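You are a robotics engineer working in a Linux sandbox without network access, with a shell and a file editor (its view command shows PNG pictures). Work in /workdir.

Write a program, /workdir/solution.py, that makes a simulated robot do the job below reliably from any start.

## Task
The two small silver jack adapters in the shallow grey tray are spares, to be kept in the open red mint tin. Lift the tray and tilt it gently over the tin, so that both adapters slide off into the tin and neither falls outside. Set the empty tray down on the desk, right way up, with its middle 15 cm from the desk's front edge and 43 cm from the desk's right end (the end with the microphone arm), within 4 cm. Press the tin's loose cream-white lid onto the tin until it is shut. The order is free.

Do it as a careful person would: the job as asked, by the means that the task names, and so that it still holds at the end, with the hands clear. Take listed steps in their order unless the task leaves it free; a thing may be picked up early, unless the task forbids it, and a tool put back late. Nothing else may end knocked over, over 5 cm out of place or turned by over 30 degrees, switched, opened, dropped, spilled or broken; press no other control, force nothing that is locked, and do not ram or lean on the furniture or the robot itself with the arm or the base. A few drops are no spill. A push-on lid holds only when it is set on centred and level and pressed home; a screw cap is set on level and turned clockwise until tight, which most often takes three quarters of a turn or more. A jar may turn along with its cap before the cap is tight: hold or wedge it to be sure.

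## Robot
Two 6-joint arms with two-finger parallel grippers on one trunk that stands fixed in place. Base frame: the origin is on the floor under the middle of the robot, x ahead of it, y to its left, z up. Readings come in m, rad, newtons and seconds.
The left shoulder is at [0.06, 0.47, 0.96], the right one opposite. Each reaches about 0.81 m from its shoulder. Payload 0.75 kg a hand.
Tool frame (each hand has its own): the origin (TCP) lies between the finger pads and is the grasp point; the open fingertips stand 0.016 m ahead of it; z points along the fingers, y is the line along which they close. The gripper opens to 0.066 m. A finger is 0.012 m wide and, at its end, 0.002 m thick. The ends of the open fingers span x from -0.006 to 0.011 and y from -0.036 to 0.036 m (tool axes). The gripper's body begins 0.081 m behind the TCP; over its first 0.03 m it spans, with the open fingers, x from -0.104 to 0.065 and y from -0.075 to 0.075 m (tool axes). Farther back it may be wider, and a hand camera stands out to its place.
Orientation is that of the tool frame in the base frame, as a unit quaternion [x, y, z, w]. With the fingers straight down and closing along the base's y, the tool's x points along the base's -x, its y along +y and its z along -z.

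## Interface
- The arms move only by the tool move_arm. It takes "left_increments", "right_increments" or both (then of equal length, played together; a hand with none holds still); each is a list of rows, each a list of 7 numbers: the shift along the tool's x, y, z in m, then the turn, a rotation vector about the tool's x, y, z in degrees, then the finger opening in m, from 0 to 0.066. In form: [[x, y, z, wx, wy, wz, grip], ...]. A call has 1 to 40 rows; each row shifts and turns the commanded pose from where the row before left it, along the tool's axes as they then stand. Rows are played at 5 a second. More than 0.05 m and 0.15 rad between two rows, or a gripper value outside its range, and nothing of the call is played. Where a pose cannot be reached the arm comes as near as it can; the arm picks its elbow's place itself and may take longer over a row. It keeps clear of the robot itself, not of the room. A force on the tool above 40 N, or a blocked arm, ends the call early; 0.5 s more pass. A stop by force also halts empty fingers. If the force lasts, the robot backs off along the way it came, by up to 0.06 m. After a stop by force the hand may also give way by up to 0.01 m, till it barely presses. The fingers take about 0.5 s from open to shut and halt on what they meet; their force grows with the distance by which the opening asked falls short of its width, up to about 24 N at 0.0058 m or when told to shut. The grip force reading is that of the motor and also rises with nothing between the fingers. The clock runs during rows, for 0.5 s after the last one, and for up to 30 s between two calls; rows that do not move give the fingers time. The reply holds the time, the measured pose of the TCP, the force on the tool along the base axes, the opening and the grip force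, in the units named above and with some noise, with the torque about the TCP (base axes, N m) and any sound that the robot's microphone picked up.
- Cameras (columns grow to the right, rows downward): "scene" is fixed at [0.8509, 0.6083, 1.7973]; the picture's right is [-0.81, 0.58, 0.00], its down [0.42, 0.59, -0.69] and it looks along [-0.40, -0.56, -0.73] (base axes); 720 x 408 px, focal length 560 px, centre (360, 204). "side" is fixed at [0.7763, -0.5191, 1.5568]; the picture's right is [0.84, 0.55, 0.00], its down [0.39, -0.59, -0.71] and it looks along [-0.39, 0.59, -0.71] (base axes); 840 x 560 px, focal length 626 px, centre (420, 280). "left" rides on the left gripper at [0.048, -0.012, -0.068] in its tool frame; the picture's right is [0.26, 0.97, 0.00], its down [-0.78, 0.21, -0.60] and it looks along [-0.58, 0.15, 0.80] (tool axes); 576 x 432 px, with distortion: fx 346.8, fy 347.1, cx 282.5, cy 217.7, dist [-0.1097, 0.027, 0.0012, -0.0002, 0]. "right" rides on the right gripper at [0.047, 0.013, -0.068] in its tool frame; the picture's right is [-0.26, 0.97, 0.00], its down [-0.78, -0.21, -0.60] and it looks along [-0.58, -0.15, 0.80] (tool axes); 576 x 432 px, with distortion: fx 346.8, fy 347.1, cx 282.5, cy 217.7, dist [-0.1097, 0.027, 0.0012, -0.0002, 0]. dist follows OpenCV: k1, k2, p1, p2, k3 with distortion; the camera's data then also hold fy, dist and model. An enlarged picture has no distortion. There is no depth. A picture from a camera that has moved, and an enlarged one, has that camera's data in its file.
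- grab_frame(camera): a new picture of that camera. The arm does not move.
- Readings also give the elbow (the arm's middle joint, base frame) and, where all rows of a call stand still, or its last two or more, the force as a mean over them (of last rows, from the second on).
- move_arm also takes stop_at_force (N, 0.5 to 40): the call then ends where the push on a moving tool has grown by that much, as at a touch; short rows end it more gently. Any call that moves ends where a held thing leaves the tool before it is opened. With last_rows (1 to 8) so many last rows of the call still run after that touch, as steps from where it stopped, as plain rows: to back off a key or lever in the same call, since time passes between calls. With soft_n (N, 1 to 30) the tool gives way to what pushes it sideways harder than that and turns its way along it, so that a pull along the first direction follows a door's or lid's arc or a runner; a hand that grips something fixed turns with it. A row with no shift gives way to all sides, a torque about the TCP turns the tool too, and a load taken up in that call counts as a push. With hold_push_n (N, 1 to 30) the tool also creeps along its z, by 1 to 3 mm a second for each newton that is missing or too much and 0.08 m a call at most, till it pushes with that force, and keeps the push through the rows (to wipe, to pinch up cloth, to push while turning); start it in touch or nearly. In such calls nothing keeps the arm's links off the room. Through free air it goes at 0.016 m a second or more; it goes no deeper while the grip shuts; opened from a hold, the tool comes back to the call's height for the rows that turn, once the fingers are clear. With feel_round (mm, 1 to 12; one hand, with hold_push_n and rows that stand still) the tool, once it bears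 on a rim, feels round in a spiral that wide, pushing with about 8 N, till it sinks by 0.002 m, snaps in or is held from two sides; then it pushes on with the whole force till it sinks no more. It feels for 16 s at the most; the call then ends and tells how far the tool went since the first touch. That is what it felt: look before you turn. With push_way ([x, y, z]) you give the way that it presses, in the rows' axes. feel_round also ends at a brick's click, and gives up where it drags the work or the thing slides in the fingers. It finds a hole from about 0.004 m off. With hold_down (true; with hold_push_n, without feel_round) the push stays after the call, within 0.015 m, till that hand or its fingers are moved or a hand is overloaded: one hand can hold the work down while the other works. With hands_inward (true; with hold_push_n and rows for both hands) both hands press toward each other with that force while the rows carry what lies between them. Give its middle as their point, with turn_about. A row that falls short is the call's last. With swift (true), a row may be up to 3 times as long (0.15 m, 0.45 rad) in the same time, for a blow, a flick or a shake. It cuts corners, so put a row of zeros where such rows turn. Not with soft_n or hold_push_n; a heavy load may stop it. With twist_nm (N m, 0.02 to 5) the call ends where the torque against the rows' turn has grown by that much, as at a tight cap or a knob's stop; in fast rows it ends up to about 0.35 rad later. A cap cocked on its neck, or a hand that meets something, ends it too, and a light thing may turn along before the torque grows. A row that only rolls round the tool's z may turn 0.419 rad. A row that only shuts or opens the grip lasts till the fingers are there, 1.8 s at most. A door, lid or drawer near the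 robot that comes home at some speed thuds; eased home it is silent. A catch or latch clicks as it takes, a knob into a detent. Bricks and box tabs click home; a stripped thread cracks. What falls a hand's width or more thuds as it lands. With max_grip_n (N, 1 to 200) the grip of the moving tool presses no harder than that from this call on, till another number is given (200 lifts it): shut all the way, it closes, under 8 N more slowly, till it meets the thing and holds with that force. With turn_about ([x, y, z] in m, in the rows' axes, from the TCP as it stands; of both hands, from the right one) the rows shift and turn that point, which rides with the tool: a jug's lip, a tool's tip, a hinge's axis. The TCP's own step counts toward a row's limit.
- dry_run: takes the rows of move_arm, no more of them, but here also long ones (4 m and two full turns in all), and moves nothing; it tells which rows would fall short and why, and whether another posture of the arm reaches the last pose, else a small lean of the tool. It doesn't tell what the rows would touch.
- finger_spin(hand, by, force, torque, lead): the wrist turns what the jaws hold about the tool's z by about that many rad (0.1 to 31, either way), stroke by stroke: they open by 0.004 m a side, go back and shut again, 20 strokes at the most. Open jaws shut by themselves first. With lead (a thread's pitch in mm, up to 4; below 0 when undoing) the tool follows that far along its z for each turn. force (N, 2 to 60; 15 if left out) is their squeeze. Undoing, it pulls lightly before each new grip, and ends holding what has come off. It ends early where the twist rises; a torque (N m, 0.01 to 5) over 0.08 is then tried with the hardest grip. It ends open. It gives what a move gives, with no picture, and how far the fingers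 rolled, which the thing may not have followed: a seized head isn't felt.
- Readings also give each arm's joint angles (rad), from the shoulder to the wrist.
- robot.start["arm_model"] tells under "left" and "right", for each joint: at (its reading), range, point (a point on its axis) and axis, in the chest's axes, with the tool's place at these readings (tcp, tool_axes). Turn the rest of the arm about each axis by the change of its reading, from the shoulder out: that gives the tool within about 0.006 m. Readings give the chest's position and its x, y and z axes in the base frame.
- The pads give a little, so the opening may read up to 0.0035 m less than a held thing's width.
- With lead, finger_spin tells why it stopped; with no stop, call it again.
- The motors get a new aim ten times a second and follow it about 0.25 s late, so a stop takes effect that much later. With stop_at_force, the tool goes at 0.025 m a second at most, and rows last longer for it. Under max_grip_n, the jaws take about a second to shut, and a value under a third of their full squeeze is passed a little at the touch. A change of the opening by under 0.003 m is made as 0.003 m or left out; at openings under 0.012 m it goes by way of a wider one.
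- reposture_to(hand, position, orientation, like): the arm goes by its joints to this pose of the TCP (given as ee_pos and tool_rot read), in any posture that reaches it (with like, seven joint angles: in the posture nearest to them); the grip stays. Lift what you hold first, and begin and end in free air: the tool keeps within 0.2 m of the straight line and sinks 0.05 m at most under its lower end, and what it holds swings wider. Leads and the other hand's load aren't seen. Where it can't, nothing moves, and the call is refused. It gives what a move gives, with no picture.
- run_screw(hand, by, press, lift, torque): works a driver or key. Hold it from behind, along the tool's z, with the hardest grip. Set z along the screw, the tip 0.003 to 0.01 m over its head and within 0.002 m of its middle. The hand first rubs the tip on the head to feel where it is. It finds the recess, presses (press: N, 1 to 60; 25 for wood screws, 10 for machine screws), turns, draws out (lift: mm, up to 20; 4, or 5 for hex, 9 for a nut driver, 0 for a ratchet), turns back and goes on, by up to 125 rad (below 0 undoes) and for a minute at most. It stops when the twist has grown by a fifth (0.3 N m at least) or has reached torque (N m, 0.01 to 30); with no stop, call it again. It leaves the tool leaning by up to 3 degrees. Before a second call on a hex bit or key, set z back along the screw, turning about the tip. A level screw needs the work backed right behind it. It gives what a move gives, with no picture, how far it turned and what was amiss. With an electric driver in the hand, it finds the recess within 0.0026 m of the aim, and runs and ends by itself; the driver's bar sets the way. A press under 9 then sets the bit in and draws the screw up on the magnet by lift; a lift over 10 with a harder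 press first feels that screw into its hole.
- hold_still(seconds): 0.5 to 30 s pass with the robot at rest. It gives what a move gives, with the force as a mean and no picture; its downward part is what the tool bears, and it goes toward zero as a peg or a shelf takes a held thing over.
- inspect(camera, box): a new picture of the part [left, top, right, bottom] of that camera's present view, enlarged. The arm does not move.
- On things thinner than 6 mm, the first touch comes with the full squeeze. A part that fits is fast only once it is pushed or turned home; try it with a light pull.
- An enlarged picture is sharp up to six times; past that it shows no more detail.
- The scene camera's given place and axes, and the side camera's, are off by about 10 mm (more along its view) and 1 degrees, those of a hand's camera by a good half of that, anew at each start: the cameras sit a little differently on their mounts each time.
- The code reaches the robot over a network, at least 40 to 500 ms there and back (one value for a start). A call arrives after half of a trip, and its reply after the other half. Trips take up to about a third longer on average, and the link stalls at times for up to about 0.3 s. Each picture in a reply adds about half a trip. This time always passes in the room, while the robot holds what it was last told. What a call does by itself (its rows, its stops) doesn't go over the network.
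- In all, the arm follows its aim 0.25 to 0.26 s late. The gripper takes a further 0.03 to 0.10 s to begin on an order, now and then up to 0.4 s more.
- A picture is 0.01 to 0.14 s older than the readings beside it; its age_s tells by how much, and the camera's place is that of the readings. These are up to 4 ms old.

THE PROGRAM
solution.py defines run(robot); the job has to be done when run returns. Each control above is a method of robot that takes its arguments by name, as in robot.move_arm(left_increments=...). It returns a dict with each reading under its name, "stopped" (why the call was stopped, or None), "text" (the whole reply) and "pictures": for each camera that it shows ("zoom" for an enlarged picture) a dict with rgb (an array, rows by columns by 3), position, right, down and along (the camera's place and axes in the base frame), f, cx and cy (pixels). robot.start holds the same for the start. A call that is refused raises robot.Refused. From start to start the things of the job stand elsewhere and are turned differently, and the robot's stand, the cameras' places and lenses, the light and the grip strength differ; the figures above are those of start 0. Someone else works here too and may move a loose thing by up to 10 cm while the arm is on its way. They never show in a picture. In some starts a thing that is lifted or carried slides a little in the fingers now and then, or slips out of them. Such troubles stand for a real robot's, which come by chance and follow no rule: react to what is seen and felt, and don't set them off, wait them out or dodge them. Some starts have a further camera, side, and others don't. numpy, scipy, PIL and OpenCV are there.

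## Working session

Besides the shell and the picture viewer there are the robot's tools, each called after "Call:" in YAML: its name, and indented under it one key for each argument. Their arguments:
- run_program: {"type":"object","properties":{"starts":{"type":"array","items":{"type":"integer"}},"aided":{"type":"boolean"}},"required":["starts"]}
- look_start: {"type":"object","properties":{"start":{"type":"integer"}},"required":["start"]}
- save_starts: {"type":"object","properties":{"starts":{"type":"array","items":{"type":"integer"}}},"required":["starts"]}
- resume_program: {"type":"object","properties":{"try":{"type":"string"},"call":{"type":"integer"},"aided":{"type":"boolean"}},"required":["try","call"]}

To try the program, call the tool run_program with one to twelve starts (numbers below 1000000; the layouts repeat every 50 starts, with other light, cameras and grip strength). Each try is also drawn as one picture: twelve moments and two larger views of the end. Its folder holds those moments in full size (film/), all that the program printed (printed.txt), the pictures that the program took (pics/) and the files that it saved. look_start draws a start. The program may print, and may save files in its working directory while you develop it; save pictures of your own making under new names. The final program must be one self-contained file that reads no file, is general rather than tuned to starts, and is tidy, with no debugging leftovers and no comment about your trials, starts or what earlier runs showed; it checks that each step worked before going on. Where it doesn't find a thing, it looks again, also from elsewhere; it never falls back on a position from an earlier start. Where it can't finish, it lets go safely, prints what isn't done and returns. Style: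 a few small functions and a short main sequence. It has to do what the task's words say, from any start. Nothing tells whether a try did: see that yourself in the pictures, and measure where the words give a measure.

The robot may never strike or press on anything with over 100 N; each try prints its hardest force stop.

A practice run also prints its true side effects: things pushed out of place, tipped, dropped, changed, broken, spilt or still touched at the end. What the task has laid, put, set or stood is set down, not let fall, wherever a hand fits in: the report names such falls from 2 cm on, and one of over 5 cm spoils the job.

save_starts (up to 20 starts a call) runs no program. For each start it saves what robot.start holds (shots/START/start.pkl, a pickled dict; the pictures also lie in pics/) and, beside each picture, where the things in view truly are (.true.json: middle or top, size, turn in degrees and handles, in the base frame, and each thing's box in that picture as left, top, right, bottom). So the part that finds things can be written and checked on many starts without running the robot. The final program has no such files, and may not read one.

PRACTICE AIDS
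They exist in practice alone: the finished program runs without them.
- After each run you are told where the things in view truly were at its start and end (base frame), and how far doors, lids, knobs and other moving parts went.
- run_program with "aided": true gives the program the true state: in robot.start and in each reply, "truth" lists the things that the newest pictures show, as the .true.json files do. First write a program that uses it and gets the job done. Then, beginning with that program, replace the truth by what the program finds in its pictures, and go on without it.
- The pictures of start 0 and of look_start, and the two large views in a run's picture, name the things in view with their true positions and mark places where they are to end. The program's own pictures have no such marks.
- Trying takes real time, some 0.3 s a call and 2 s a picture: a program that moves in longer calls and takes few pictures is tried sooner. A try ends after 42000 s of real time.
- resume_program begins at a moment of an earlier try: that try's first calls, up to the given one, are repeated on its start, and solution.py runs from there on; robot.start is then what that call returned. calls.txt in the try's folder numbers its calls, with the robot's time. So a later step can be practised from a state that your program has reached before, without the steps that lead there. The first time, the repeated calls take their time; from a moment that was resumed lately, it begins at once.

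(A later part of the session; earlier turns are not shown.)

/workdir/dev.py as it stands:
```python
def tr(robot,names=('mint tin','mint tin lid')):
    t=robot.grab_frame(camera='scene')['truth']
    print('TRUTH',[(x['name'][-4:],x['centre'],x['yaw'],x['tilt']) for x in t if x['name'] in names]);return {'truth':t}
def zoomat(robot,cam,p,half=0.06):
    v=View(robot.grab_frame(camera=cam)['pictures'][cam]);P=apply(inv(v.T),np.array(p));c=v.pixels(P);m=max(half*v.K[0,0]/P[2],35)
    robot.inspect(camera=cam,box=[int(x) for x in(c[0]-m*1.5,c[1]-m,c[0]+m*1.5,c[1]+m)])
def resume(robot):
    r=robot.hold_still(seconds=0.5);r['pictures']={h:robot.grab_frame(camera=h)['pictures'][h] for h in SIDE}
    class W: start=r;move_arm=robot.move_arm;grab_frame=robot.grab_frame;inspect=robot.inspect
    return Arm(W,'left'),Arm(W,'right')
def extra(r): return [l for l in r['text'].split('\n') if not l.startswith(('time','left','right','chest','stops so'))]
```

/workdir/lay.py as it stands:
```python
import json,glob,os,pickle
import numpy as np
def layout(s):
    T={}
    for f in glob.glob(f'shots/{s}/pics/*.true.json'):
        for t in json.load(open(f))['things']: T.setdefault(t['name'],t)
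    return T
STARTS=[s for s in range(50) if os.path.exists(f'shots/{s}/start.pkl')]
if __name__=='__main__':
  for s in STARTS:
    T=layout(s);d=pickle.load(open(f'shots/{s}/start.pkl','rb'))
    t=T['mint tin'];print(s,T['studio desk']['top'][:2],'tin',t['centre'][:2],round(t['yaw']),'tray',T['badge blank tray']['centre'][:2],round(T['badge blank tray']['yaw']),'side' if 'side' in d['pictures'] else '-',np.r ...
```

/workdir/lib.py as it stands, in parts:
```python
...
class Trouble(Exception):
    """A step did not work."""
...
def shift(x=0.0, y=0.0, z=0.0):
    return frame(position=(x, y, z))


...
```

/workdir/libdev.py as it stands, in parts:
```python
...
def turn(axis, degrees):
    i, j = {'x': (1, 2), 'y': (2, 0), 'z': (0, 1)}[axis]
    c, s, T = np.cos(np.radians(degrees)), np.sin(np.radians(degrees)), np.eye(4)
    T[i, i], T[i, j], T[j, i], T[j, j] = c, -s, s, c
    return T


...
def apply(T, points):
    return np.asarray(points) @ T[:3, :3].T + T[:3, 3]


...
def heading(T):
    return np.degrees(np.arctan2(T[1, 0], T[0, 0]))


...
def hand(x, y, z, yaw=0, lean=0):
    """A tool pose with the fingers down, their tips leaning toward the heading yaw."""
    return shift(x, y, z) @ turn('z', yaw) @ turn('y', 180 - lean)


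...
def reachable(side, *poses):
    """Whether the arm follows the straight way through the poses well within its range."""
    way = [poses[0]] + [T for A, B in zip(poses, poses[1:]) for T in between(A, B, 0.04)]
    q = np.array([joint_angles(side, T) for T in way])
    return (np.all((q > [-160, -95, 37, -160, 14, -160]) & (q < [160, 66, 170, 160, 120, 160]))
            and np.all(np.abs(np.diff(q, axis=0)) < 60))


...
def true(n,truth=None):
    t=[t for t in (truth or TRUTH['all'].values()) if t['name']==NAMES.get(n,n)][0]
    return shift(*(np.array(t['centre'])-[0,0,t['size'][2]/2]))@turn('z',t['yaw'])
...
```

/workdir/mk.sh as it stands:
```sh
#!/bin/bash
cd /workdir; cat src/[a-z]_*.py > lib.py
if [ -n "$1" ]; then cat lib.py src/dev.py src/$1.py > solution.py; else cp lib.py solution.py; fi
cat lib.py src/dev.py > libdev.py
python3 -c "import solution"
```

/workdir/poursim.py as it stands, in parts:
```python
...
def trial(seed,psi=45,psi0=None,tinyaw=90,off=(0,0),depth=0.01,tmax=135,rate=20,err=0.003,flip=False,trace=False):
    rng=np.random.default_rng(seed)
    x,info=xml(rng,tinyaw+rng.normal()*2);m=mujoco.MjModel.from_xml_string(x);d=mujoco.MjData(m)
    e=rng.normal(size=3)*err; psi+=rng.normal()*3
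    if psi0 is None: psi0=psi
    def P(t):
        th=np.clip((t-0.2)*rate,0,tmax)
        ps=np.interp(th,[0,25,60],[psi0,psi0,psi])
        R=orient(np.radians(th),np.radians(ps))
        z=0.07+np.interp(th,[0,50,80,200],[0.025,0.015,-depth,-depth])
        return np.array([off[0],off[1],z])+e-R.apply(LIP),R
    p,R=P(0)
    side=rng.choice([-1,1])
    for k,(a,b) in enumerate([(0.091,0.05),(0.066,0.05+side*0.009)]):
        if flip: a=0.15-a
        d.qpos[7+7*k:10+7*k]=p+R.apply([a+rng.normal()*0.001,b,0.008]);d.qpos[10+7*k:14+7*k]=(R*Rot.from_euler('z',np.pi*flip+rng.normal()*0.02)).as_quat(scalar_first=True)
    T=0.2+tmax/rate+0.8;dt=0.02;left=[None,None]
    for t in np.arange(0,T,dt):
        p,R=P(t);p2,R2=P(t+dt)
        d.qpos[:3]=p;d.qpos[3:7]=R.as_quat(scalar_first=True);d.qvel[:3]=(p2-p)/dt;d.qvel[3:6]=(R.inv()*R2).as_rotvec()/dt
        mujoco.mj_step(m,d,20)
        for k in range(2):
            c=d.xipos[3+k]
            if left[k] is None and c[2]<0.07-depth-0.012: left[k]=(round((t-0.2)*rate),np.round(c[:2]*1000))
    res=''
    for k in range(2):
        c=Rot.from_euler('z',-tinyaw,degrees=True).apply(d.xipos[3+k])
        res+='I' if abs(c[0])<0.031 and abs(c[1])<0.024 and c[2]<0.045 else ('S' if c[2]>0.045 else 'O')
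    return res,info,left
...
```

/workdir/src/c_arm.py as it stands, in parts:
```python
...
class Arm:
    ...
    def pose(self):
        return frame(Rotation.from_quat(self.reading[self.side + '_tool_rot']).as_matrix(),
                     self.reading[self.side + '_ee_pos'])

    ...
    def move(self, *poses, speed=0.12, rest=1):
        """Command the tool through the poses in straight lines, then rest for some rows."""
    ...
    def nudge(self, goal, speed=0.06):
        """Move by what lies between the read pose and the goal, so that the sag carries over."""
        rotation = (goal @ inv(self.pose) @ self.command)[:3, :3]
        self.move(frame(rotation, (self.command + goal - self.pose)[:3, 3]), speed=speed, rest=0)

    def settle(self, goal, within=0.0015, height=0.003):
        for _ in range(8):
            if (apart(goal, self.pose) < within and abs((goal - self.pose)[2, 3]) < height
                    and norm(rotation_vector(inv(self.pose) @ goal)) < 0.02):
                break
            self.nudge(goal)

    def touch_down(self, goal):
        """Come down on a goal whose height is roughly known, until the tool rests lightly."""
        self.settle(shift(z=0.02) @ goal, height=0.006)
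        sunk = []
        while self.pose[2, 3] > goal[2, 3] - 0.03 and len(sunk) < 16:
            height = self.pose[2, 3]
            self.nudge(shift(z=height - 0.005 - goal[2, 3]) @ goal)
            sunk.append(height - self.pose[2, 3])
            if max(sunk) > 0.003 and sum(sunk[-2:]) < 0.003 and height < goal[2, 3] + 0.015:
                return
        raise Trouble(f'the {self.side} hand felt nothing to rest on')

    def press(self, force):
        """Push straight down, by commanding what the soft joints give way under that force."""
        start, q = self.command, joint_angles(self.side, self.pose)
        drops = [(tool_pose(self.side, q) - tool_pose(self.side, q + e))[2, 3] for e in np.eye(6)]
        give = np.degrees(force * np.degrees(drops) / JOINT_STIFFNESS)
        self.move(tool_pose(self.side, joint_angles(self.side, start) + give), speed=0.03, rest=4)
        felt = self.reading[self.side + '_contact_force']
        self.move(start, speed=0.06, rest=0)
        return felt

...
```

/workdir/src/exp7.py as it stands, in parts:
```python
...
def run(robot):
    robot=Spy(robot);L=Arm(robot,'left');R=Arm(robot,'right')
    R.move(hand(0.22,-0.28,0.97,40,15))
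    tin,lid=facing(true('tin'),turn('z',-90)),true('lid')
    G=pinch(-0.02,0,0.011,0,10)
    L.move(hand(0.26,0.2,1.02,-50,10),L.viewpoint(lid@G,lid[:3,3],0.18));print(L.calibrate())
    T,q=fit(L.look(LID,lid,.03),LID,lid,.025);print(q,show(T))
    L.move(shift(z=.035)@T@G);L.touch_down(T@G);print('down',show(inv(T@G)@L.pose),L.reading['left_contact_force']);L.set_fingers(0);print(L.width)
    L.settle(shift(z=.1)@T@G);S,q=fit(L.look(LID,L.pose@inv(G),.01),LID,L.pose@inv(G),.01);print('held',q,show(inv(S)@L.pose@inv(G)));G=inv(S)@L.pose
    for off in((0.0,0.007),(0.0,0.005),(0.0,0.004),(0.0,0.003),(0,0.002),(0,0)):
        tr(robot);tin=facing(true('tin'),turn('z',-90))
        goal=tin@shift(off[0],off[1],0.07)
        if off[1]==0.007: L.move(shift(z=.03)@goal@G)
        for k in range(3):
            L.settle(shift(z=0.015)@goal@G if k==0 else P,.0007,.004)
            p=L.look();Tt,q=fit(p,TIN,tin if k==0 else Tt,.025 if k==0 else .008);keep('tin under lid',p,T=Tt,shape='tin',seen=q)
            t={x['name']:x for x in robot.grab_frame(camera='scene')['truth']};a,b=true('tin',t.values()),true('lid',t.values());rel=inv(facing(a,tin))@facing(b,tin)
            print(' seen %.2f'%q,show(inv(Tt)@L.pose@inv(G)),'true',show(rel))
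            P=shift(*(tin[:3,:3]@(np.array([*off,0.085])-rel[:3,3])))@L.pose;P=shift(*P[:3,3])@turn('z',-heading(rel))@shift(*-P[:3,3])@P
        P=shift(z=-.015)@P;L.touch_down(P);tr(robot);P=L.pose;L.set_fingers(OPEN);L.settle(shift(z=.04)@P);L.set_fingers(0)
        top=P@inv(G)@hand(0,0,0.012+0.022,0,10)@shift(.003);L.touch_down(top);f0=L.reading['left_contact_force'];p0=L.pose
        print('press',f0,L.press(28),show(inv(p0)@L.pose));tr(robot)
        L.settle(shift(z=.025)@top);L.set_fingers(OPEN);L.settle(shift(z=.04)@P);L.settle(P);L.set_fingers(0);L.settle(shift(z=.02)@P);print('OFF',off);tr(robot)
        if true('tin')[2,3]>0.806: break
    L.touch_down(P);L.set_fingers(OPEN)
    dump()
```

```bash
cd /workdir; cat exp4.py; echo -----; cat src/exp5.py; echo ----; cat src/exp6.py; python3 lay.py; nproc
```

```text
def traypose(tin,th,gap=0.004,back=0.011):
    R=tin[:3,:3]@rx(-np.radians(th));low=min((R@[0,.05,0])[2],(R@[0,.05,.014])[2])
    p=apply(tin,np.array([0,-back,0]))-R@[0,.0475,.014];p[2]=tin[2,3]+.07+gap-low
    return frame(R,p)
def aim(arm,p,yaw,lean,dist):
    T=down([0,0,0],yaw,lean);C=T@arm.mount;T[:3,3]=p-dist*(C[:3,2]-0.15*C[:3,1])-C[:3,3];return T
def ads(robot):
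    t=robot.grab_frame(camera='side')['truth'];print('   ',[(x['name'][-4:],x['centre'],x['yaw'],x['tilt']) for x in t if x['name'] in('jack adapter','badge blank tray','mint tin')])
def run(robot):
    L,R=Arm(robot,'left'),Arm(robot,'right');r=robot.start
    tray=objframe(thing(r,'badge blank tray'))@frame(rz(np.pi));tin=objframe(thing(r,'mint tin'))
    if tin[1,0]<0: tin=tin@frame(rz(np.pi))
    R.move(down([0.26,-0.25,0.97],30,10));L.move(down([0.3,0.25,1.0],-40,10))
    L.move(aim(L,tin[:3,3]+[0,0,.08],-65,25,0.3),still=1);L.calibrate()
    R.move(aim(R,tray[:3,3],90,10,0.22),still=1);R.calibrate();tray=flat(R.look('tray',tray,margin=0.025));tinR=flat(R.look('tin',tin,margin=0.025))
    G=down([0.0,-.04875,.0035+.0222+.001],0,30);R.grip=0.03
    R.move(frame(p=[0,0,.04])@tray@G);R.settle(frame(p=[0,0,.012])@tray@G);R.settle(tray@G,ztol=.001);print(R.force)
    R.jaws(0,still=2);print('width',R.width,R.force);ads(robot)
    R.by([0,0,.06],v=.01,still=1);ads(robot);R.shot();zoomat(robot,'side',R.pose[:3,3],0.1)
    R.move(frame(p=[0,0,.12])@tray@G,v=.015)
    R.move(traypose(tinR,0,.04)@G,v=.015,w=.05)
    tinL=L.look('tin',tin,margin=0.025)
    fix=np.eye(4)
    for th in(15,30,45,60,70,70,80,90,95,100,105,110,115,120):
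        gap=np.interp(th,[0,60,80],[.04,.02,.006]);T=traypose(tinR,th,gap)
        R.move(fix@T@G,v=.01,w=.07,still=1);print('th',th,show(inv(T)@R.pose@inv(G)));ads(robot)
        if th>=45:
            tinL=L.look('tin',tinL);S=L.look('tray',tinL@inv(tinR)@T,margin=.02);rel=inv(flat(tinL))@S
            lip=np.array([0,.0475,.014]);e=apply(inv(tinR)@T,lip)-apply(rel,lip);print('  rel',show(rel),'lip err',e*1000)
            if th<=80: fix=frame(p=tinR[:3,:3]@e)@fix
    zoomat(robot,'side',tin[:3,3]+[0,0,.08],0.1);zoomat(robot,'scene',tin[:3,3]+[0,0,.08],0.1)
    pickle.dump(LOG,open('log.pkl','wb'))
-----
def run(robot):
    robot=Spy(robot);L,R=Arm(robot,'left'),Arm(robot,'right')
    def cal(a):
        q=a.calibrate();print('cal',a.side,round(q,2),show(inv(a.given_mount)@a.mount))
    R.move(hand(0.19,-0.2,1.1,-22,5));L.move(hand(0.25,0.22,1.06,-15,0));cal(R);cal(L)
    tin,lid,tray=true('tin'),true('lid'),facing(true('tray'),turn('z',90))
    for a,things in((R,((TRAY,tray),)),(L,((LID,lid),(TIN,tin)))):
        keep('wide '+a.side,a.look())
        for s,T in things: keep('far '+s.name,a.look(s,T,0.035))
    R.move(hand(0.24,-0.28,0.95,30,15),R.viewpoint(tray@hand(0,0,0,0,30),tray[:3,3],0.2));cal(R);keep('near tray',R.look(TRAY,tray,0.03));R.move(hand(0.22,-0.3,0.97,30,15))
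    L.move(L.viewpoint(hand(0,0,0,-90,20),lid[:3,3],0.18));cal(L);keep('near lid',L.look(LID,lid,0.03))
    L.move(hand(0.35,0.15,1.0,-50,20),L.viewpoint(hand(0,0,0,-35,35),tin[:3,3]+[0,0,.04],0.19));keep('near tin',L.look(TIN,tin,0.03))
    dump()
----
def run(robot):
    robot=Spy(robot);L,R=Arm(robot,'left'),Arm(robot,'right')
    tin,lid,tray=true('tin'),true('lid'),facing(true('tray'),turn('z',90));y=tray[1,3]
    R.move(hand(0.19,-0.2,1.1,-22,5));L.move(hand(0.25,0.22,1.06,-15,0));R.calibrate();L.calibrate()
    R.opening=0
    for eye,tgt in(((0.11,y-.235,1.17),(0.51,y-.235,.8)),((0.12,y-.15,1.17),(0.49,y-.3,.8))):
        T=R.aimed(eye,tgt);assert reachable('right',R.pose,T)
        R.move(T,rest=3);keep('wide right',R.look());keep('far tray',R.look(TRAY,tray,0.035))
    L.move(L.aimed((0.2,0.08,1.15),(0.5,0.06,0.8)));keep('wide left',L.look());keep('far tin',L.look(TIN,tin,0.035));keep('far lid',L.look(LID,lid,0.035))
    dump()
0 [0.52, -0.01] tin [0.623, 0.044] 93 tray [0.5, -0.18] -90 side [0.27 0.1  1.13] [ 0.26 -0.12  1.13]
1 [0.52, 0.04] tin [0.579, 0.003] 19 tray [0.5, -0.13] -90 side [0.26 0.12 1.16] [ 0.26 -0.13  1.13]
2 [0.42, -0.01] tin [0.509, 0.019] 78 tray [0.4, -0.18] -90 side [0.28 0.08 1.12] [ 0.26 -0.13  1.13]
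3 [0.47, 0.04] tin [0.351, 0.049] 151 tray [0.45, -0.13] -90 side [0.27 0.11 1.13] [ 0.27 -0.11  1.13]
4 [0.42, -0.01] tin [0.514, 0.035] 129 tray [0.4, -0.18] -90 side [0.28 0.06 1.12] [ 0.26 -0.12  1.13]
5 [0.52, -0.01] tin [0.564, -0.014] 71 tray [0.5, -0.18] -90 side [0.27 0.1  1.13] [ 0.31 -0.17  1.13]
6 [0.47, -0.01] tin [0.587, -0.015] 37 tray [0.45, -0.18] -90 side [0.27 0.1  1.13] [ 0.31 -0.18  1.13]
7 [0.42, 0.04] tin [0.519, 0.095] 56 tray [0.4, -0.13] -90 side [0.27 0.11 1.13] [ 0.28 -0.09  1.13]
8 [0.42, 0.04] tin [0.53, 0.101] 176 tray [0.4, -0.13] -90 side [0.27 0.11 1.13] [ 0.28 -0.09  1.13]
9 [0.52, -0.01] tin [0.574, 0.057] 99 tray [0.5, -0.18] -90 side [0.28 0.09 1.13] [ 0.26 -0.13  1.13]
10 [0.42, 0.04] tin [0.321, 0.052] 168 tray [0.4, -0.13] -90 side [0.28 0.09 1.13] [ 0.26 -0.13  1.13]
11 [0.47, 0.04] tin [0.356, 0.04] 73 tray [0.45, -0.13] -90 side [0.28 0.09 1.15] [ 0.26 -0.13  1.13]
12 [0.47, 0.09] tin [0.467, 0.052] -28 tray [0.45, -0.08] -90 side [0.27 0.1  1.13] [ 0.26 -0.13  1.13]
13 [0.52, 0.04] tin [0.54, 0.013] 37 tray [0.5, -0.13] -90 side [0.26 0.12 1.13] [ 0.26 -0.13  1.13]
14 [0.47, 0.04] tin [0.557, 0.056] -96 tray [0.45, -0.13] -90 side [0.26 0.12 1.13] [ 0.26 -0.13  1.13]
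15 [0.47, 0.09] tin [0.55, -0.004] -3 tray [0.45, -0.08] -90 side [0.26 0.13 1.13] [ 0.26 -0.12  1.13]
16 [0.42, 0.04] tin [0.359, 0.052] 101 tray [0.4, -0.13] -90 side [0.26 0.13 1.13] [ 0.27 -0.12  1.13]
17 [0.47, -0.01] tin [0.551, 0.077] 103 tray [0.45, -0.18] -90 side [0.28 0.09 1.13] [ 0.31 -0.18  1.13]
18 [0.52, 0.04] tin [0.422, 0.06] 8 tray [0.5, -0.13] -90 side [0.28 0.09 1.13] [ 0.26 -0.12  1.13]
19 [0.47, 0.04] tin [0.354, 0.059] 120 tray [0.45, -0.13] -90 side [0.26 0.13 1.13] [ 0.31 -0.17  1.13]
20 [0.42, 0.09] tin [0.358, 0.068] -51 tray [0.4, -0.08] -90 side [0.26 0.12 1.13] [ 0.27 -0.11  1.13]
21 [0.47, 0.04] tin [0.562, -0.034] -47 tray [0.45, -0.13] -90 side [0.28 0.09 1.13] [ 0.31 -0.17  1.13]
22 [0.42, 0.04] tin [0.494, 0.075] -135 tray [0.4, -0.13] -90 side [0.26 0.12 1.13] [ 0.31 -0.17  1.13]
23 [0.47, 0.04] tin [0.533, 0.118] 74 tray [0.45, -0.13] -90 side [0.3  0.18 1.13] [ 0.27 -0.12  1.15]
24 [0.47, 0.04] tin [0.517, 0.072] 12 tray [0.45, -0.13] -90 side [0.31 0.17 1.13] [ 0.26 -0.13  1.13]
25 [0.52, -0.01] tin [0.598, 0.013] 69 tray [0.5, -0.18] -90 side [0.28 0.06 1.13] [ 0.31 -0.18  1.13]
26 [0.47, 0.04] tin [0.365, 0.042] -153 tray [0.45, -0.13] -90 side [0.27 0.12 1.13] [ 0.27 -0.12  1.13]
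27 [0.47, 0.04] tin [0.532, 0.067] 98 tray [0.45, -0.13] -90 side [0.27 0.1  1.13] [ 0.27 -0.1   1.13]
28 [0.52, 0.04] tin [0.595, 0.12] -8 tray [0.5, -0.13] -90 side [0.26 0.13 1.13] [ 0.27 -0.11  1.13]
29 [0.47, -0.01] tin [0.534, -0.026] -110 tray [0.45, -0.18] -90 side [0.4  0.47 1.12] [ 0.3  -0.18  1.13]
30 [0.42, 0.04] tin [0.47, 0.031] -11 tray [0.4, -0.13] -90 side [0.27 0.1  1.13] [ 0.27 -0.11  1.13]
31 [0.52, -0.01] tin [0.582, 0.093] -54 tray [0.5, -0.18] -90 side [0.27 0.1  1.13] [ 0.26 -0.13  1.13]
32 [0.52, 0.04] tin [0.406, 0.085] 125 tray [0.5, -0.13] -90 side [0.27 0.1  1.13] [ 0.27 -0.11  1.13]
33 [0.47, 0.09] tin [0.404, 0.107] -16 tray [0.45, -0.08] -90 side [0.29 0.2  1.13] [ 0.28 -0.08  1.13]
35 [0.52, -0.01] tin [0.412, 0.052] -95 tray [0.5, -0.18] -90 side [0.27 0.11 1.13] [ 0.3  -0.19  1.13]
36 [0.52, 0.09] tin [0.565, 0.072] -153 tray [0.5, -0.08] -90 side [0.26 0.13 1.13] [ 0.28 -0.08  1.13]
37 [0.47, 0.09] tin [0.521, 0.104] -87 tray [0.45, -0.08] -90 side [0.31 0.17 1.13] [ 0.28 -0.07  1.12]
38 [0.42, 0.04] tin [0.547, 0.079] -82 tray [0.4, -0.13] -90 side [0.27 0.1  1.13] [ 0.26 -0.12  1.13]
39 [0.42, 0.04] tin [0.392, 0.032] 87 tray [0.4, -0.13] -90 side [0.28 0.09 1.13] [ 0.26 -0.13  1.13]
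2
```

View /workdir/start0/pics/000_scene.png

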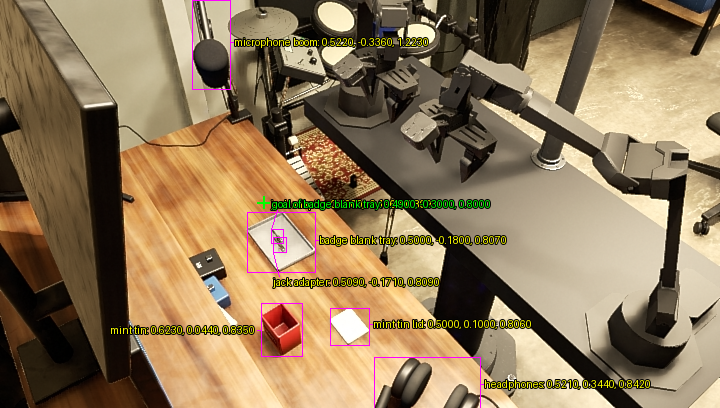

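```bash
cd /workdir; python3 - <<'E'
import re
s=open('src/c_arm.py').read()
old=s[s.index("    def touch_down"):s.index("    def press")]
new='''    def touch_down(self, goal):
        """Come down on a goal whose height is roughly known, until the tool rests lightly."""
        self.settle(shift(z=0.016) @ goal, height=0.005)
        commands, sunk = [], []
        while self.pose[2, 3] > goal[2, 3] - 0.03 and len(sunk) < 20:
            height = self.pose[2, 3]
            commands.append(self.command)
            self.nudge(shift(z=height - 0.004 - goal[2, 3]) @ goal)
            sunk.append(height - self.pose[2, 3])
            if max(sunk) > 0.0025 and sum(sunk[-2:]) < 0.0025 and height < goal[2, 3] + 0.012:
                return self.move(commands[-2], rest=0)
        raise Trouble(f'the {self.side} hand felt nothing to rest on')

'''
s=s.replace(old,new)
open('src/c_arm.py','w').write(s)
s=open('src/exp7.py').read()
s=s.replace("L.press(28)","L.press(20)").replace("((0.0,0.007),(0.0,0.005),(0.0,0.004),(0.0,0.003),(0,0.002),(0,0))","((0.0,0.006),(0.0,0.0045),(0.0,0.003),(0,0.002),(0,0))").replace("off[1]==0.007","off[1]==0.006").replace("range(3)","range(2)")
s=s.replace("            print(' seen","            if k==1: print(' seen")
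open('src/exp7.py','w').write(s)
E
./mk.sh exp7; python3 - <<'E'
import json
from lay import *
for s in (0,7,39):
    T=json.load(open(f'shots/{s}/pics/000_scene.true.json'))['things']
    for t in T:
        if 'jack' in t['name'] or 'tray' in t['name'] or 'tin' in t['name']: print({k:v for k,v in t.items() if k!='box'})
E
```

```text
{'name': 'badge blank tray', 'centre': [0.5, -0.18, 0.807], 'size': [0.15, 0.1, 0.014], 'yaw': -90.0, 'tilt': 0, 'foot_top_z': [0.8, 0.814]}
{'name': 'mint tin', 'centre': [0.623, 0.044, 0.835], 'size': [0.065, 0.05, 0.07], 'yaw': 93.0, 'tilt': 0, 'foot_top_z': [0.8, 0.87]}
{'name': 'jack adapter', 'centre': [0.5, -0.196, 0.809], 'size': [0.046, 0.009, 0.01], 'yaw': -90.0, 'tilt': 1, 'foot_top_z': [0.803, 0.814]}
{'name': 'jack adapter', 'centre': [0.509, -0.171, 0.809], 'size': [0.046, 0.009, 0.01], 'yaw': -90.0, 'tilt': 1, 'foot_top_z': [0.803, 0.814]}
{'name': 'mint tin lid', 'centre': [0.5, 0.1, 0.806], 'size': [0.068, 0.053, 0.012], 'yaw': -90.0, 'tilt': 0, 'foot_top_z': [0.8, 0.812]}
{'name': 'badge blank tray', 'centre': [0.4, -0.13, 0.807], 'size': [0.15, 0.1, 0.014], 'yaw': -90.0, 'tilt': 0, 'foot_top_z': [0.8, 0.814]}
{'name': 'mint tin', 'centre': [0.519, 0.095, 0.835], 'size': [0.065, 0.05, 0.07], 'yaw': 56.0, 'tilt': 0, 'foot_top_z': [0.8, 0.87]}
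{'name': 'jack adapter', 'centre': [0.4, -0.146, 0.809], 'size': [0.046, 0.009, 0.01], 'yaw': -90.0, 'tilt': 1, 'foot_top_z': [0.803, 0.814]}
{'name': 'jack adapter', 'centre': [0.409, -0.121, 0.809], 'size': [0.046, 0.009, 0.01], 'yaw': -90.0, 'tilt': 1, 'foot_top_z': [0.803, 0.814]}
{'name': 'mint tin lid', 'centre': [0.4, 0.15, 0.806], 'size': [0.068, 0.053, 0.012], 'yaw': -90.0, 'tilt': 0, 'foot_top_z': [0.8, 0.812]}
{'name': 'badge blank tray', 'centre': [0.4, -0.13, 0.807], 'size': [0.15, 0.1, 0.014], 'yaw': -90.0, 'tilt': 0, 'foot_top_z': [0.8, 0.814]}
{'name': 'mint tin', 'centre': [0.392, 0.032, 0.835], 'size': [0.065, 0.05, 0.07], 'yaw': 87.0, 'tilt': 0, 'foot_top_z': [0.8, 0.87]}
{'name': 'jack adapter', 'centre': [0.4, -0.146, 0.809], 'size': [0.046, 0.009, 0.01], 'yaw': -90.0, 'tilt': 1, 'foot_top_z': [0.803, 0.814]}
{'name': 'jack adapter', 'centre': [0.409, -0.121, 0.809], 'size': [0.046, 0.009, 0.01], 'yaw': -90.0, 'tilt': 1, 'foot_top_z': [0.803, 0.814]}
{'name': 'mint tin lid', 'centre': [0.4, 0.15, 0.806], 'size': [0.068, 0.053, 0.012], 'yaw': -90.0, 'tilt': 0, 'foot_top_z': [0.8, 0.812]}
```

Call:
run_program:
  starts: [39]
  aided: true

```text
start 39: the program ran to its end; ended at 142 s after 150 calls; force stops 0; side effects: none; picture: runs/013_start39/film.png
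truly, at the start (base frame, m): badge blank tray middle [0.4, -0.13, 0.807], turned -90.0 degrees; mint tin middle [0.392, 0.032, 0.835], turned 87.0 degrees; jack adapter middle [0.4, -0.146, 0.809], turned -90.0 degrees; jack adapter middle [0.409, -0.121, 0.809], turned -90.0 degrees; studio desk top [0.42, 0.04, 0.8], turned -90.0 degrees; microphone boom middle [0.422, -0.286, 1.223], turned to 45.0 degrees (shut -5.0, open 45.0); mint tin lid middle [0.4, 0.15, 0.806], turned -90.0 degrees; gate pedal footswitch middle [0.566, -0.142, 0.847], slid to -0.0 (shut 0.0, open 0.004); headphones middle [0.421, 0.394, 0.842], turned -70.0 degrees; preamp power switch middle [0.632, -0.24, 0.911], turned to 38.0 degrees (shut 0.0, open 38.0); chorus pedal footswitch middle [0.596, -0.067, 0.847], slid to -0.0 (shut 0.0, open 0.004); pick box lid middle [0.62, 0.015, 0.849], turned -78.0 degrees
truly, at the end (base frame, m): badge blank tray middle [0.4, -0.13, 0.807], turned -90.0 degrees; mint tin middle [0.392, 0.031, 0.835], turned 85.0 degrees; jack adapter middle [0.4, -0.146, 0.809], turned -90.0 degrees; jack adapter middle [0.409, -0.121, 0.809], turned -90.0 degrees; studio desk top [0.42, 0.04, 0.8], turned -90.0 degrees; mint tin lid middle [0.394, 0.031, 0.876], turned -96.0 degrees; pick box lid middle [0.62, 0.015, 0.849], turned -78.0 degrees; chorus pedal footswitch middle [0.596, -0.067, 0.847], slid to -0.0 (shut 0.0, open 0.004); pick box middle [0.62, 0.015, 0.823], turned -78.0 degrees; right control key middle [0.267, 0.054, 0.678], slid to -0.0 (shut 0.0, open 0.002); computer keyboard middle [0.309, 0.12, 0.667], turned -90.0 degrees; right alt key middle [0.267, 0.084, 0.678], slid to -0.0 (shut 0.0, open 0.002); left arrow key middle [0.267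, -0.002, 0.678], slid to -0.0 (shut 0.0, open 0.002); down arrow key middle [0.267, -0.022, 0.678], slid to -0.0 (shut 0.0, open 0.002); gate pedal footswitch middle [0.566, -0.142, 0.847], slid to -0.0 (shut 0.0, open 0.004); keyboard tray middle [0.5, 0.037, 0.649], slid to 0.0 (shut 0.0, open 0.26)
truly, parts that move: microphone boom turns from -5 (shut) to 45 (open) degrees: 45 at the start, 45 to 45 on the way, 45 at the end; gate pedal footswitch slides from 0 (shut) to 4 (open) mm: -0 at the start, -0 to -0 on the way, -0 at the end; preamp power switch turns from 0 (shut) to 38 (open) degrees: 38 at the start, 38 to 38 on the way, 38 at the end; chorus pedal footswitch slides from 0 (shut) to 4 (open) mm: -0 at the start, -0 to -0 on the way, -0 at the end; microphone arm turns from -20 (shut) to 80 (open) degrees: -20 at the start, -20 to -20 on the way, -20 at the end; preamp phantom switch turns from 0 (shut) to 38 (open) degrees: -0 at the start, -0 to -0 on the way, -0 at the end; preamp pad switch turns from 0 (shut) to 38 (open) degrees: -0 at the start, -0 to -0 on the way, -0 at the end; preamp gain knob turns from 0 (shut) to 270 (open) degrees: 0 at the start, 0 to 0 on the way, 0 at the end
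0.9980541890029013
0.9817708927884481 mm [397.8 149.3 793.5] deg [ -0.5  -0.7 -91.6]
down mm [-0.4  0.5 -1.5] deg [-0.1 -0.4 -0.1] [-6.1, 3.2, 3.6]
0.0519
held 0.6060423861820828 mm [-0.4 -0.2  1.3] deg [0.6 1.2 0. ]
TRUTH [(' tin', [0.392, 0.032, 0.835], 87.0, 0), (' lid', [0.399, 0.152, 0.904], -89.0, 0)]
 seen 0.47 mm [-1.   5.4 85.6] deg [ 0.5 -1.5 -1.3] true mm [ 0.7  5.  86. ] deg [ 0.  0. -1.]
TRUTH [(' tin', [0.392, 0.032, 0.835], 87.0, 0), (' lid', [0.398, 0.031, 0.876], -93.0, 1)]
press [-6.0, 6.3, -1.3] [6.1, -12.7, 19.8] mm [ 0.8 -0.9 -0.4] deg [-0.   0.4  0.3]
TRUTH [(' tin', [0.389, 0.033, 0.835], 86.0, 0), (' lid', [0.394, 0.034, 0.876], -94.0, 0)]
OFF (0.0, 0.006)
TRUTH [(' tin', [0.391, 0.033, 0.835], 85.0, 0), (' lid', [0.396, 0.034, 0.895], -95.0, 0)]
TRUTH [(' tin', [0.391, 0.033, 0.835], 85.0, 0), (' lid', [0.396, 0.034, 0.895], -95.0, 0)]
 seen 0.45 mm [-0.1  5.8 84.3] deg [ 1.2 -0.7  1. ] true mm [-0.4  5.  83. ] deg [0. 0. 0.]
TRUTH [(' tin', [0.391, 0.032, 0.835], 85.0, 0), (' lid', [0.394, 0.032, 0.876], -95.0, 1)]
press [-12.8, 14.3, 1.1] [1.1, -7.0, 25.2] mm [ 0.4 -0.1 -0.1] deg [-0.2  0.3  0.2]
TRUTH [(' tin', [0.391, 0.031, 0.835], 85.0, 0), (' lid', [0.394, 0.031, 0.876], -95.0, 0)]
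OFF (0.0, 0.0045)
TRUTH [(' tin', [0.392, 0.031, 0.855], 85.0, 0), (' lid', [0.395, 0.031, 0.896], -95.0, 0)]
```

View /workdir/shots/38/pics/000_side.png

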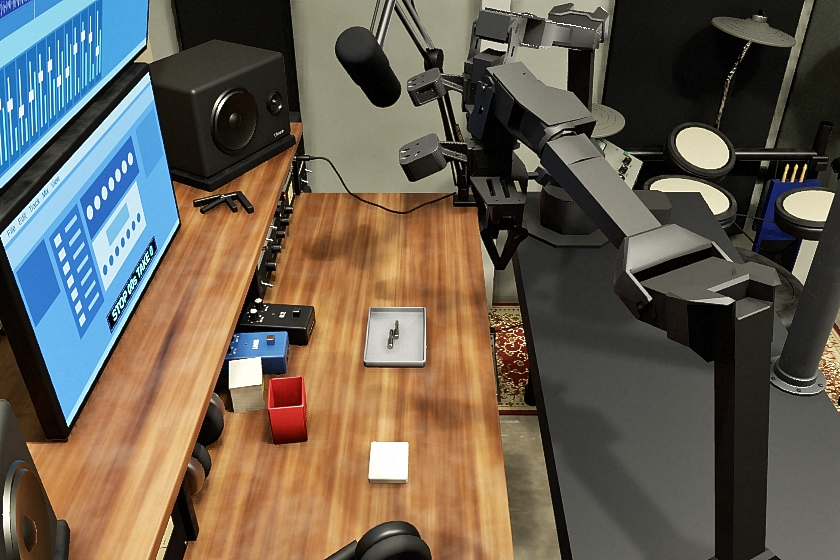

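```bash
cd /workdir; python3 - <<'E'
from lay import *
T={}
for s in STARTS:
    L=layout(s);d=np.array(L['studio desk']['top'][:2])
    for n,t in L.items():
        if 'centre' in t and n not in T: T[n]=(np.round(np.array(t['centre'])-[*d,0],3),t.get('size'),t.get('yaw'))
for n,v in T.items():
    if v[0][2]>0.79 and abs(v[0][1])<0.8 and -0.3<v[0][0]<0.5: print(n,*v)
print(sorted((round(layout(s)['mint tin']['centre'][0]-layout(s)['studio desk']['top'][0],3),round(layout(s)['mint tin']['centre'][1]-layout(s)['studio desk']['top'][1],3),s) for s in STARTS))
E
cat scan.py | head -60
```

```text
badge blank tray [-0.02  -0.17   0.807] [0.15, 0.1, 0.014] -90.0
mint tin [0.103 0.054 0.835] [0.065, 0.05, 0.07] 93.0
jack adapter [-0.02  -0.186  0.809] [0.046, 0.009, 0.01] -90.0
microphone boom [ 0.002 -0.326  1.223] None None
mint tin lid [-0.02   0.11   0.806] [0.068, 0.053, 0.012] -90.0
headphones [0.001 0.354 0.842] [0.178, 0.194, 0.09] -70.0
gate pedal footswitch [ 0.146 -0.182  0.847] None None
chorus pedal footswitch [ 0.176 -0.107  0.847] None None
pick box lid [ 0.2   -0.025  0.849] [0.063, 0.048, 0.004] -78.0
preamp power switch [ 0.212 -0.28   0.911] None None
gate pedal [ 0.18  -0.185  0.82 ] [0.066, 0.115, 0.04] -95.0
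microphone arm [-0.126 -0.619  0.965] None None
preamp phantom switch [ 0.212 -0.325  0.902] None None
preamp pad switch [ 0.212 -0.369  0.902] None None
gate pedal depth knob [ 0.213 -0.203  0.848] None None
gate pedal level knob [ 0.215 -0.173  0.848] None None
headphone lead [-0.025  0.533  0.808] None None
monitor controller source dial [0.215 0.48  0.867] None None
monitor controller mute switch [0.212 0.41  0.868] None None
monitor controller volume knob [0.213 0.57  0.862] None None
monitor controller mono switch [0.212 0.365 0.868] None None
monitor speaker [0.34  0.495 1.067] [0.245, 0.18, 0.17] -72.0
headphone lead plug [0.211 0.64  0.842] [0.013, 0.013, 0.078] -90.0
speaker pad [0.34  0.495 0.971] [0.25, 0.19, 0.022] -72.0
[(-0.119, 0.009, 3), (-0.116, 0.019, 19), (-0.114, 0.0, 11), (-0.114, 0.045, 32), (-0.108, 0.062, 35), (-0.105, 0.002, 26), (-0.099, 0.012, 10), (-0.098, 0.02, 18), (-0.066, 0.017, 33), (-0.062, -0.022, 20), (-0.061, 0.012, 16), (-0.028, -0.008, 39), (-0.003, -0.038, 12), (0.02, -0.027, 13), (0.044, -0.004, 5), (0.045, -0.018, 36), (0.047, 0.032, 24), (0.05, -0.009, 30), (0.051, 0.014, 37), (0.054, 0.067, 9), (0.059, -0.037, 1), (0.062, 0.027, 27), (0.062, 0.103, 31), (0.063, 0.078, 23), (0.064, -0.016, 29), (0.074, 0.035, 22), (0.075, 0.08, 28), (0.078, 0.023, 25), (0.08, -0.094, 15), (0.081, 0.087, 17), (0.087, 0.016, 14), (0.089, 0.029, 2), (0.092, -0.074, 21), (0.094, 0.045, 4), (0.099, 0.055, 7), (0.103, 0.054, 0), (0.11, 0.061, 8), (0.117, -0.005, 6), (0.127, 0.039, 38)]
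import sys,numpy as np
from multiprocessing import Pool
from collections import Counter
from poursim import trial
def f(a): return trial(a[0],**a[1])
def scan(cfgs,n=40):
    with Pool(2) as p:
        for c in cfgs:
            r=p.map(f,[(s,c) for s in range(n)])
            L=np.array([[l[0],*l[1]] for x in r for l in x[2] if l is not None])
            print(c,dict(Counter(x[0] for x in r)),'theta',np.percentile(L[:,0],[5,50,95]).round(),'x',np.percentile(L[:,1],[5,50,95]).round(),'y',np.percentile(L[:,2],[5,50,95]).round(),flush=True)
if __name__=='__main__':
    scan([dict(psi=p,psi0=p0,tinyaw=ty,off=o,depth=dp) for p,p0,ty,o,dp in [
     (45,45,90,(-0.003,-0.008),0.012),(60,60,90,(-0.003,0),0.012),(75,75,90,(-0.003,0.01),0.005),(60,60,0,(-0.01,0),0.012),(75,75,0,(-0.01,0.005),0.005),
     (60,90,90,(-0.003,0),0.012),(45,90,90,(-0.003,0),0.012),(30,90,90,(-0.003,-0.01),0.012),(15,90,90,(-0.003,-0.02),0.005),(90,90,0,(-0.01,0.05),-0.003),(0,0,90,(-0.003,-0.078),-0.003)]])
```

```bash
cd /workdir; cat > t11.py <<'E'
from libdev import *
from lay import *
import time
def pinch(x,y,z,yaw,lean): return hand(x,y,z,yaw,lean)@shift(z=-0.012)
BODY=np.array(list(product((-0.104,-0.05,0,0.065),(-0.075,0.075),(-0.081,-0.11))))
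def clear(T,corner):
    x,y,z=apply(inv(corner)@T,BODY).T
    return z.min()>0.06 and np.all((x<0.365)|(z>0.18))
def ok(side,corner,*poses): return all(clear(T,corner) for T in poses) and reachable(side,*poses)
UP=shift(z=0.028)
def out(tin,corner,work):
    for skew,lean,side,flip,g in sorted(product((0,10,-10,20,-20),(10,20,30,40,50),('left','right'),(0,180),(0,180)),key=lambda c:abs(c[0])*3+c[1]):
        G=turn('z',flip)@pinch(-0.02,0,0.052,skew,lean);W=work@turn('z',g)
        if abs((heading(W)-heading(tin)+180)%360-180)>150: continue
        if ok(side,corner,shift(z=.04)@tin@G@shift(z=-.03),tin@G,UP@tin@G,UP@W@G,W@G): yield skew,lean,side,flip,g
def back(tin,corner,W):
    offs=[(0,0,0)]+[(r*np.cos(a),r*np.sin(a),t) for r in(0,0.012,0.025) for a in np.radians([135,180,225]) for t in(0,9,-9,18,-18)]
    for (dx,dy,t),lean,side,flip in sorted(product(offs,(10,20,30,40,50),('left','right'),(0,180)),key=lambda c:np.hypot(*c[0][:2])*2000+abs(c[0][2])*3+c[1]):
        G=turn('z',flip)@pinch(-0.02,0,0.081,0,lean);H=shift(dx,dy)@tin@turn('z',t)
        if ok(side,corner,H@G,UP@H@G,UP@W@G,W@G): return (round(dx*1000),round(dy*1000),t),lean,side,flip
if __name__=='__main__':
  for s in STARTS:
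    L=layout(s);xd,yd=L['studio desk']['top'][:2];corner=shift(xd-.18,yd-.71,.8);tin=true('tin',L.values())
    work=shift(max(0.44,0),yd-0.01,.8)@turn('z',75);t=time.time()
    o=next(out(tin,corner,work),None)
    print(s,np.round(tin[:2,3],2),round(heading(tin)),o,o and back(tin,corner,work@turn('z',o[-1])),round(time.time()-t,1))
E
python3 t11.py
```

```text
0 [0.62 0.04] 93 (10, 50, 'left', 180, 0) ((0, 0, 9), 50, 'left', 180) 0.3
1 [0.58 0.  ] 19 (0, 40, 'right', 0, 0) ((0, 0, 0), 40, 'right', 0) 0.1
2 [0.51 0.02] 78 (0, 30, 'right', 0, 0) ((0, 0, 0), 30, 'right', 0) 0.0
3 [0.35 0.05] 151 (0, 10, 'left', 180, 0) ((0, 0, 0), 10, 'left', 180) 0.0
4 [0.51 0.04] 129 (0, 20, 'left', 180, 0) ((0, 0, 0), 20, 'left', 180) 0.0
5 [ 0.56 -0.01] 71 (0, 30, 'right', 0, 0) ((0, 0, 0), 30, 'right', 0) 0.0
6 [ 0.59 -0.02] 37 (0, 30, 'right', 0, 0) ((0, 0, 0), 30, 'right', 0) 0.0
7 [0.52 0.1 ] 56 (0, 40, 'right', 0, 0) ((0, 0, 0), 40, 'right', 0) 0.0
8 [0.53 0.1 ] 176 (0, 10, 'left', 180, 0) ((0, 0, 0), 10, 'left', 180) 0.0
9 [0.57 0.06] 99 (0, 30, 'left', 180, 0) ((0, 0, 0), 30, 'left', 180) 0.0
10 [0.32 0.05] 168 (0, 10, 'left', 0, 180) ((0, 0, 0), 10, 'left', 0) 0.0
11 [0.36 0.04] 73 (0, 10, 'left', 180, 0) ((0, 0, 0), 10, 'left', 180) 0.0
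12 [0.47 0.05] -28 (0, 10, 'left', 0, 0) None 1.2
13 [0.54 0.01] 37 (0, 30, 'right', 0, 0) ((0, 0, 0), 30, 'right', 0) 0.1
14 [0.56 0.06] -96 (0, 40, 'left', 0, 180) ((0, 0, 0), 40, 'left', 0) 0.1
15 [ 0.55 -0.  ] -3 (0, 40, 'left', 0, 180) ((0, 0, 0), 40, 'left', 0) 0.1
16 [0.36 0.05] 101 (0, 10, 'left', 180, 0) ((0, 0, 0), 10, 'left', 180) 0.0
17 [0.55 0.08] 103 (0, 20, 'left', 180, 0) ((0, 0, 0), 20, 'left', 180) 0.0
18 [0.42 0.06] 8 (0, 10, 'left', 0, 180) ((0, 0, 0), 10, 'left', 0) 0.0
19 [0.35 0.06] 120 (0, 10, 'left', 180, 0) ((0, 0, 0), 10, 'left', 180) 0.0
20 [0.36 0.07] -51 (0, 10, 'left', 0, 0) ((-25, 0, 18), 10, 'left', 180) 1.1
21 [ 0.56 -0.03] -47 (0, 40, 'left', 0, 180) ((0, 0, 0), 40, 'left', 0) 0.1
22 [0.49 0.08] -135 (0, 30, 'right', 180, 180) ((0, 0, 0), 30, 'right', 180) 0.0
23 [0.53 0.12] 74 (0, 20, 'left', 180, 0) ((0, 0, 0), 20, 'left', 180) 0.0
24 [0.52 0.07] 12 (0, 20, 'left', 0, 180) ((0, 0, 0), 20, 'left', 0) 0.0
25 [0.6  0.01] 69 (0, 50, 'right', 0, 0) ((0, 0, 0), 50, 'right', 0) 0.1
26 [0.36 0.04] -153 (0, 10, 'left', 0, 180) ((0, 0, 0), 10, 'left', 0) 0.0
27 [0.53 0.07] 98 (0, 20, 'left', 180, 0) ((0, 0, 0), 20, 'left', 180) 0.0
28 [0.6  0.12] -8 (0, 20, 'left', 0, 180) ((0, 0, 0), 20, 'left', 0) 0.0
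29 [ 0.53 -0.03] -110 (0, 20, 'right', 180, 180) ((0, 0, 0), 20, 'right', 180) 0.0
30 [0.47 0.03] -11 (0, 10, 'left', 0, 180) ((0, 0, 0), 10, 'left', 0) 0.0
31 [0.58 0.09] -54 (0, 20, 'left', 0, 180) ((0, 0, 0), 20, 'left', 0) 0.0
32 [0.41 0.08] 125 (0, 10, 'left', 180, 0) ((0, 0, 0), 10, 'left', 180) 0.0
33 [0.4  0.11] -16 (0, 10, 'left', 0, 0) ((0, 0, 0), 10, 'left', 180) 0.0
35 [0.41 0.05] -95 (0, 20, 'left', 0, 180) ((0, 0, 0), 20, 'left', 0) 0.0
36 [0.56 0.07] -153 (0, 50, 'right', 180, 180) ((0, 0, 0), 50, 'right', 180) 0.2
37 [0.52 0.1 ] -87 (0, 10, 'left', 0, 180) ((0, 0, 0), 10, 'left', 0) 0.0
38 [0.55 0.08] -82 (10, 50, 'left', 0, 180) ((-12, 0, 0), 20, 'left', 0) 0.0
39 [0.39 0.03] 87 (0, 10, 'left', 180, 0) ((0, 0, 0), 10, 'left', 180) 0.0
```

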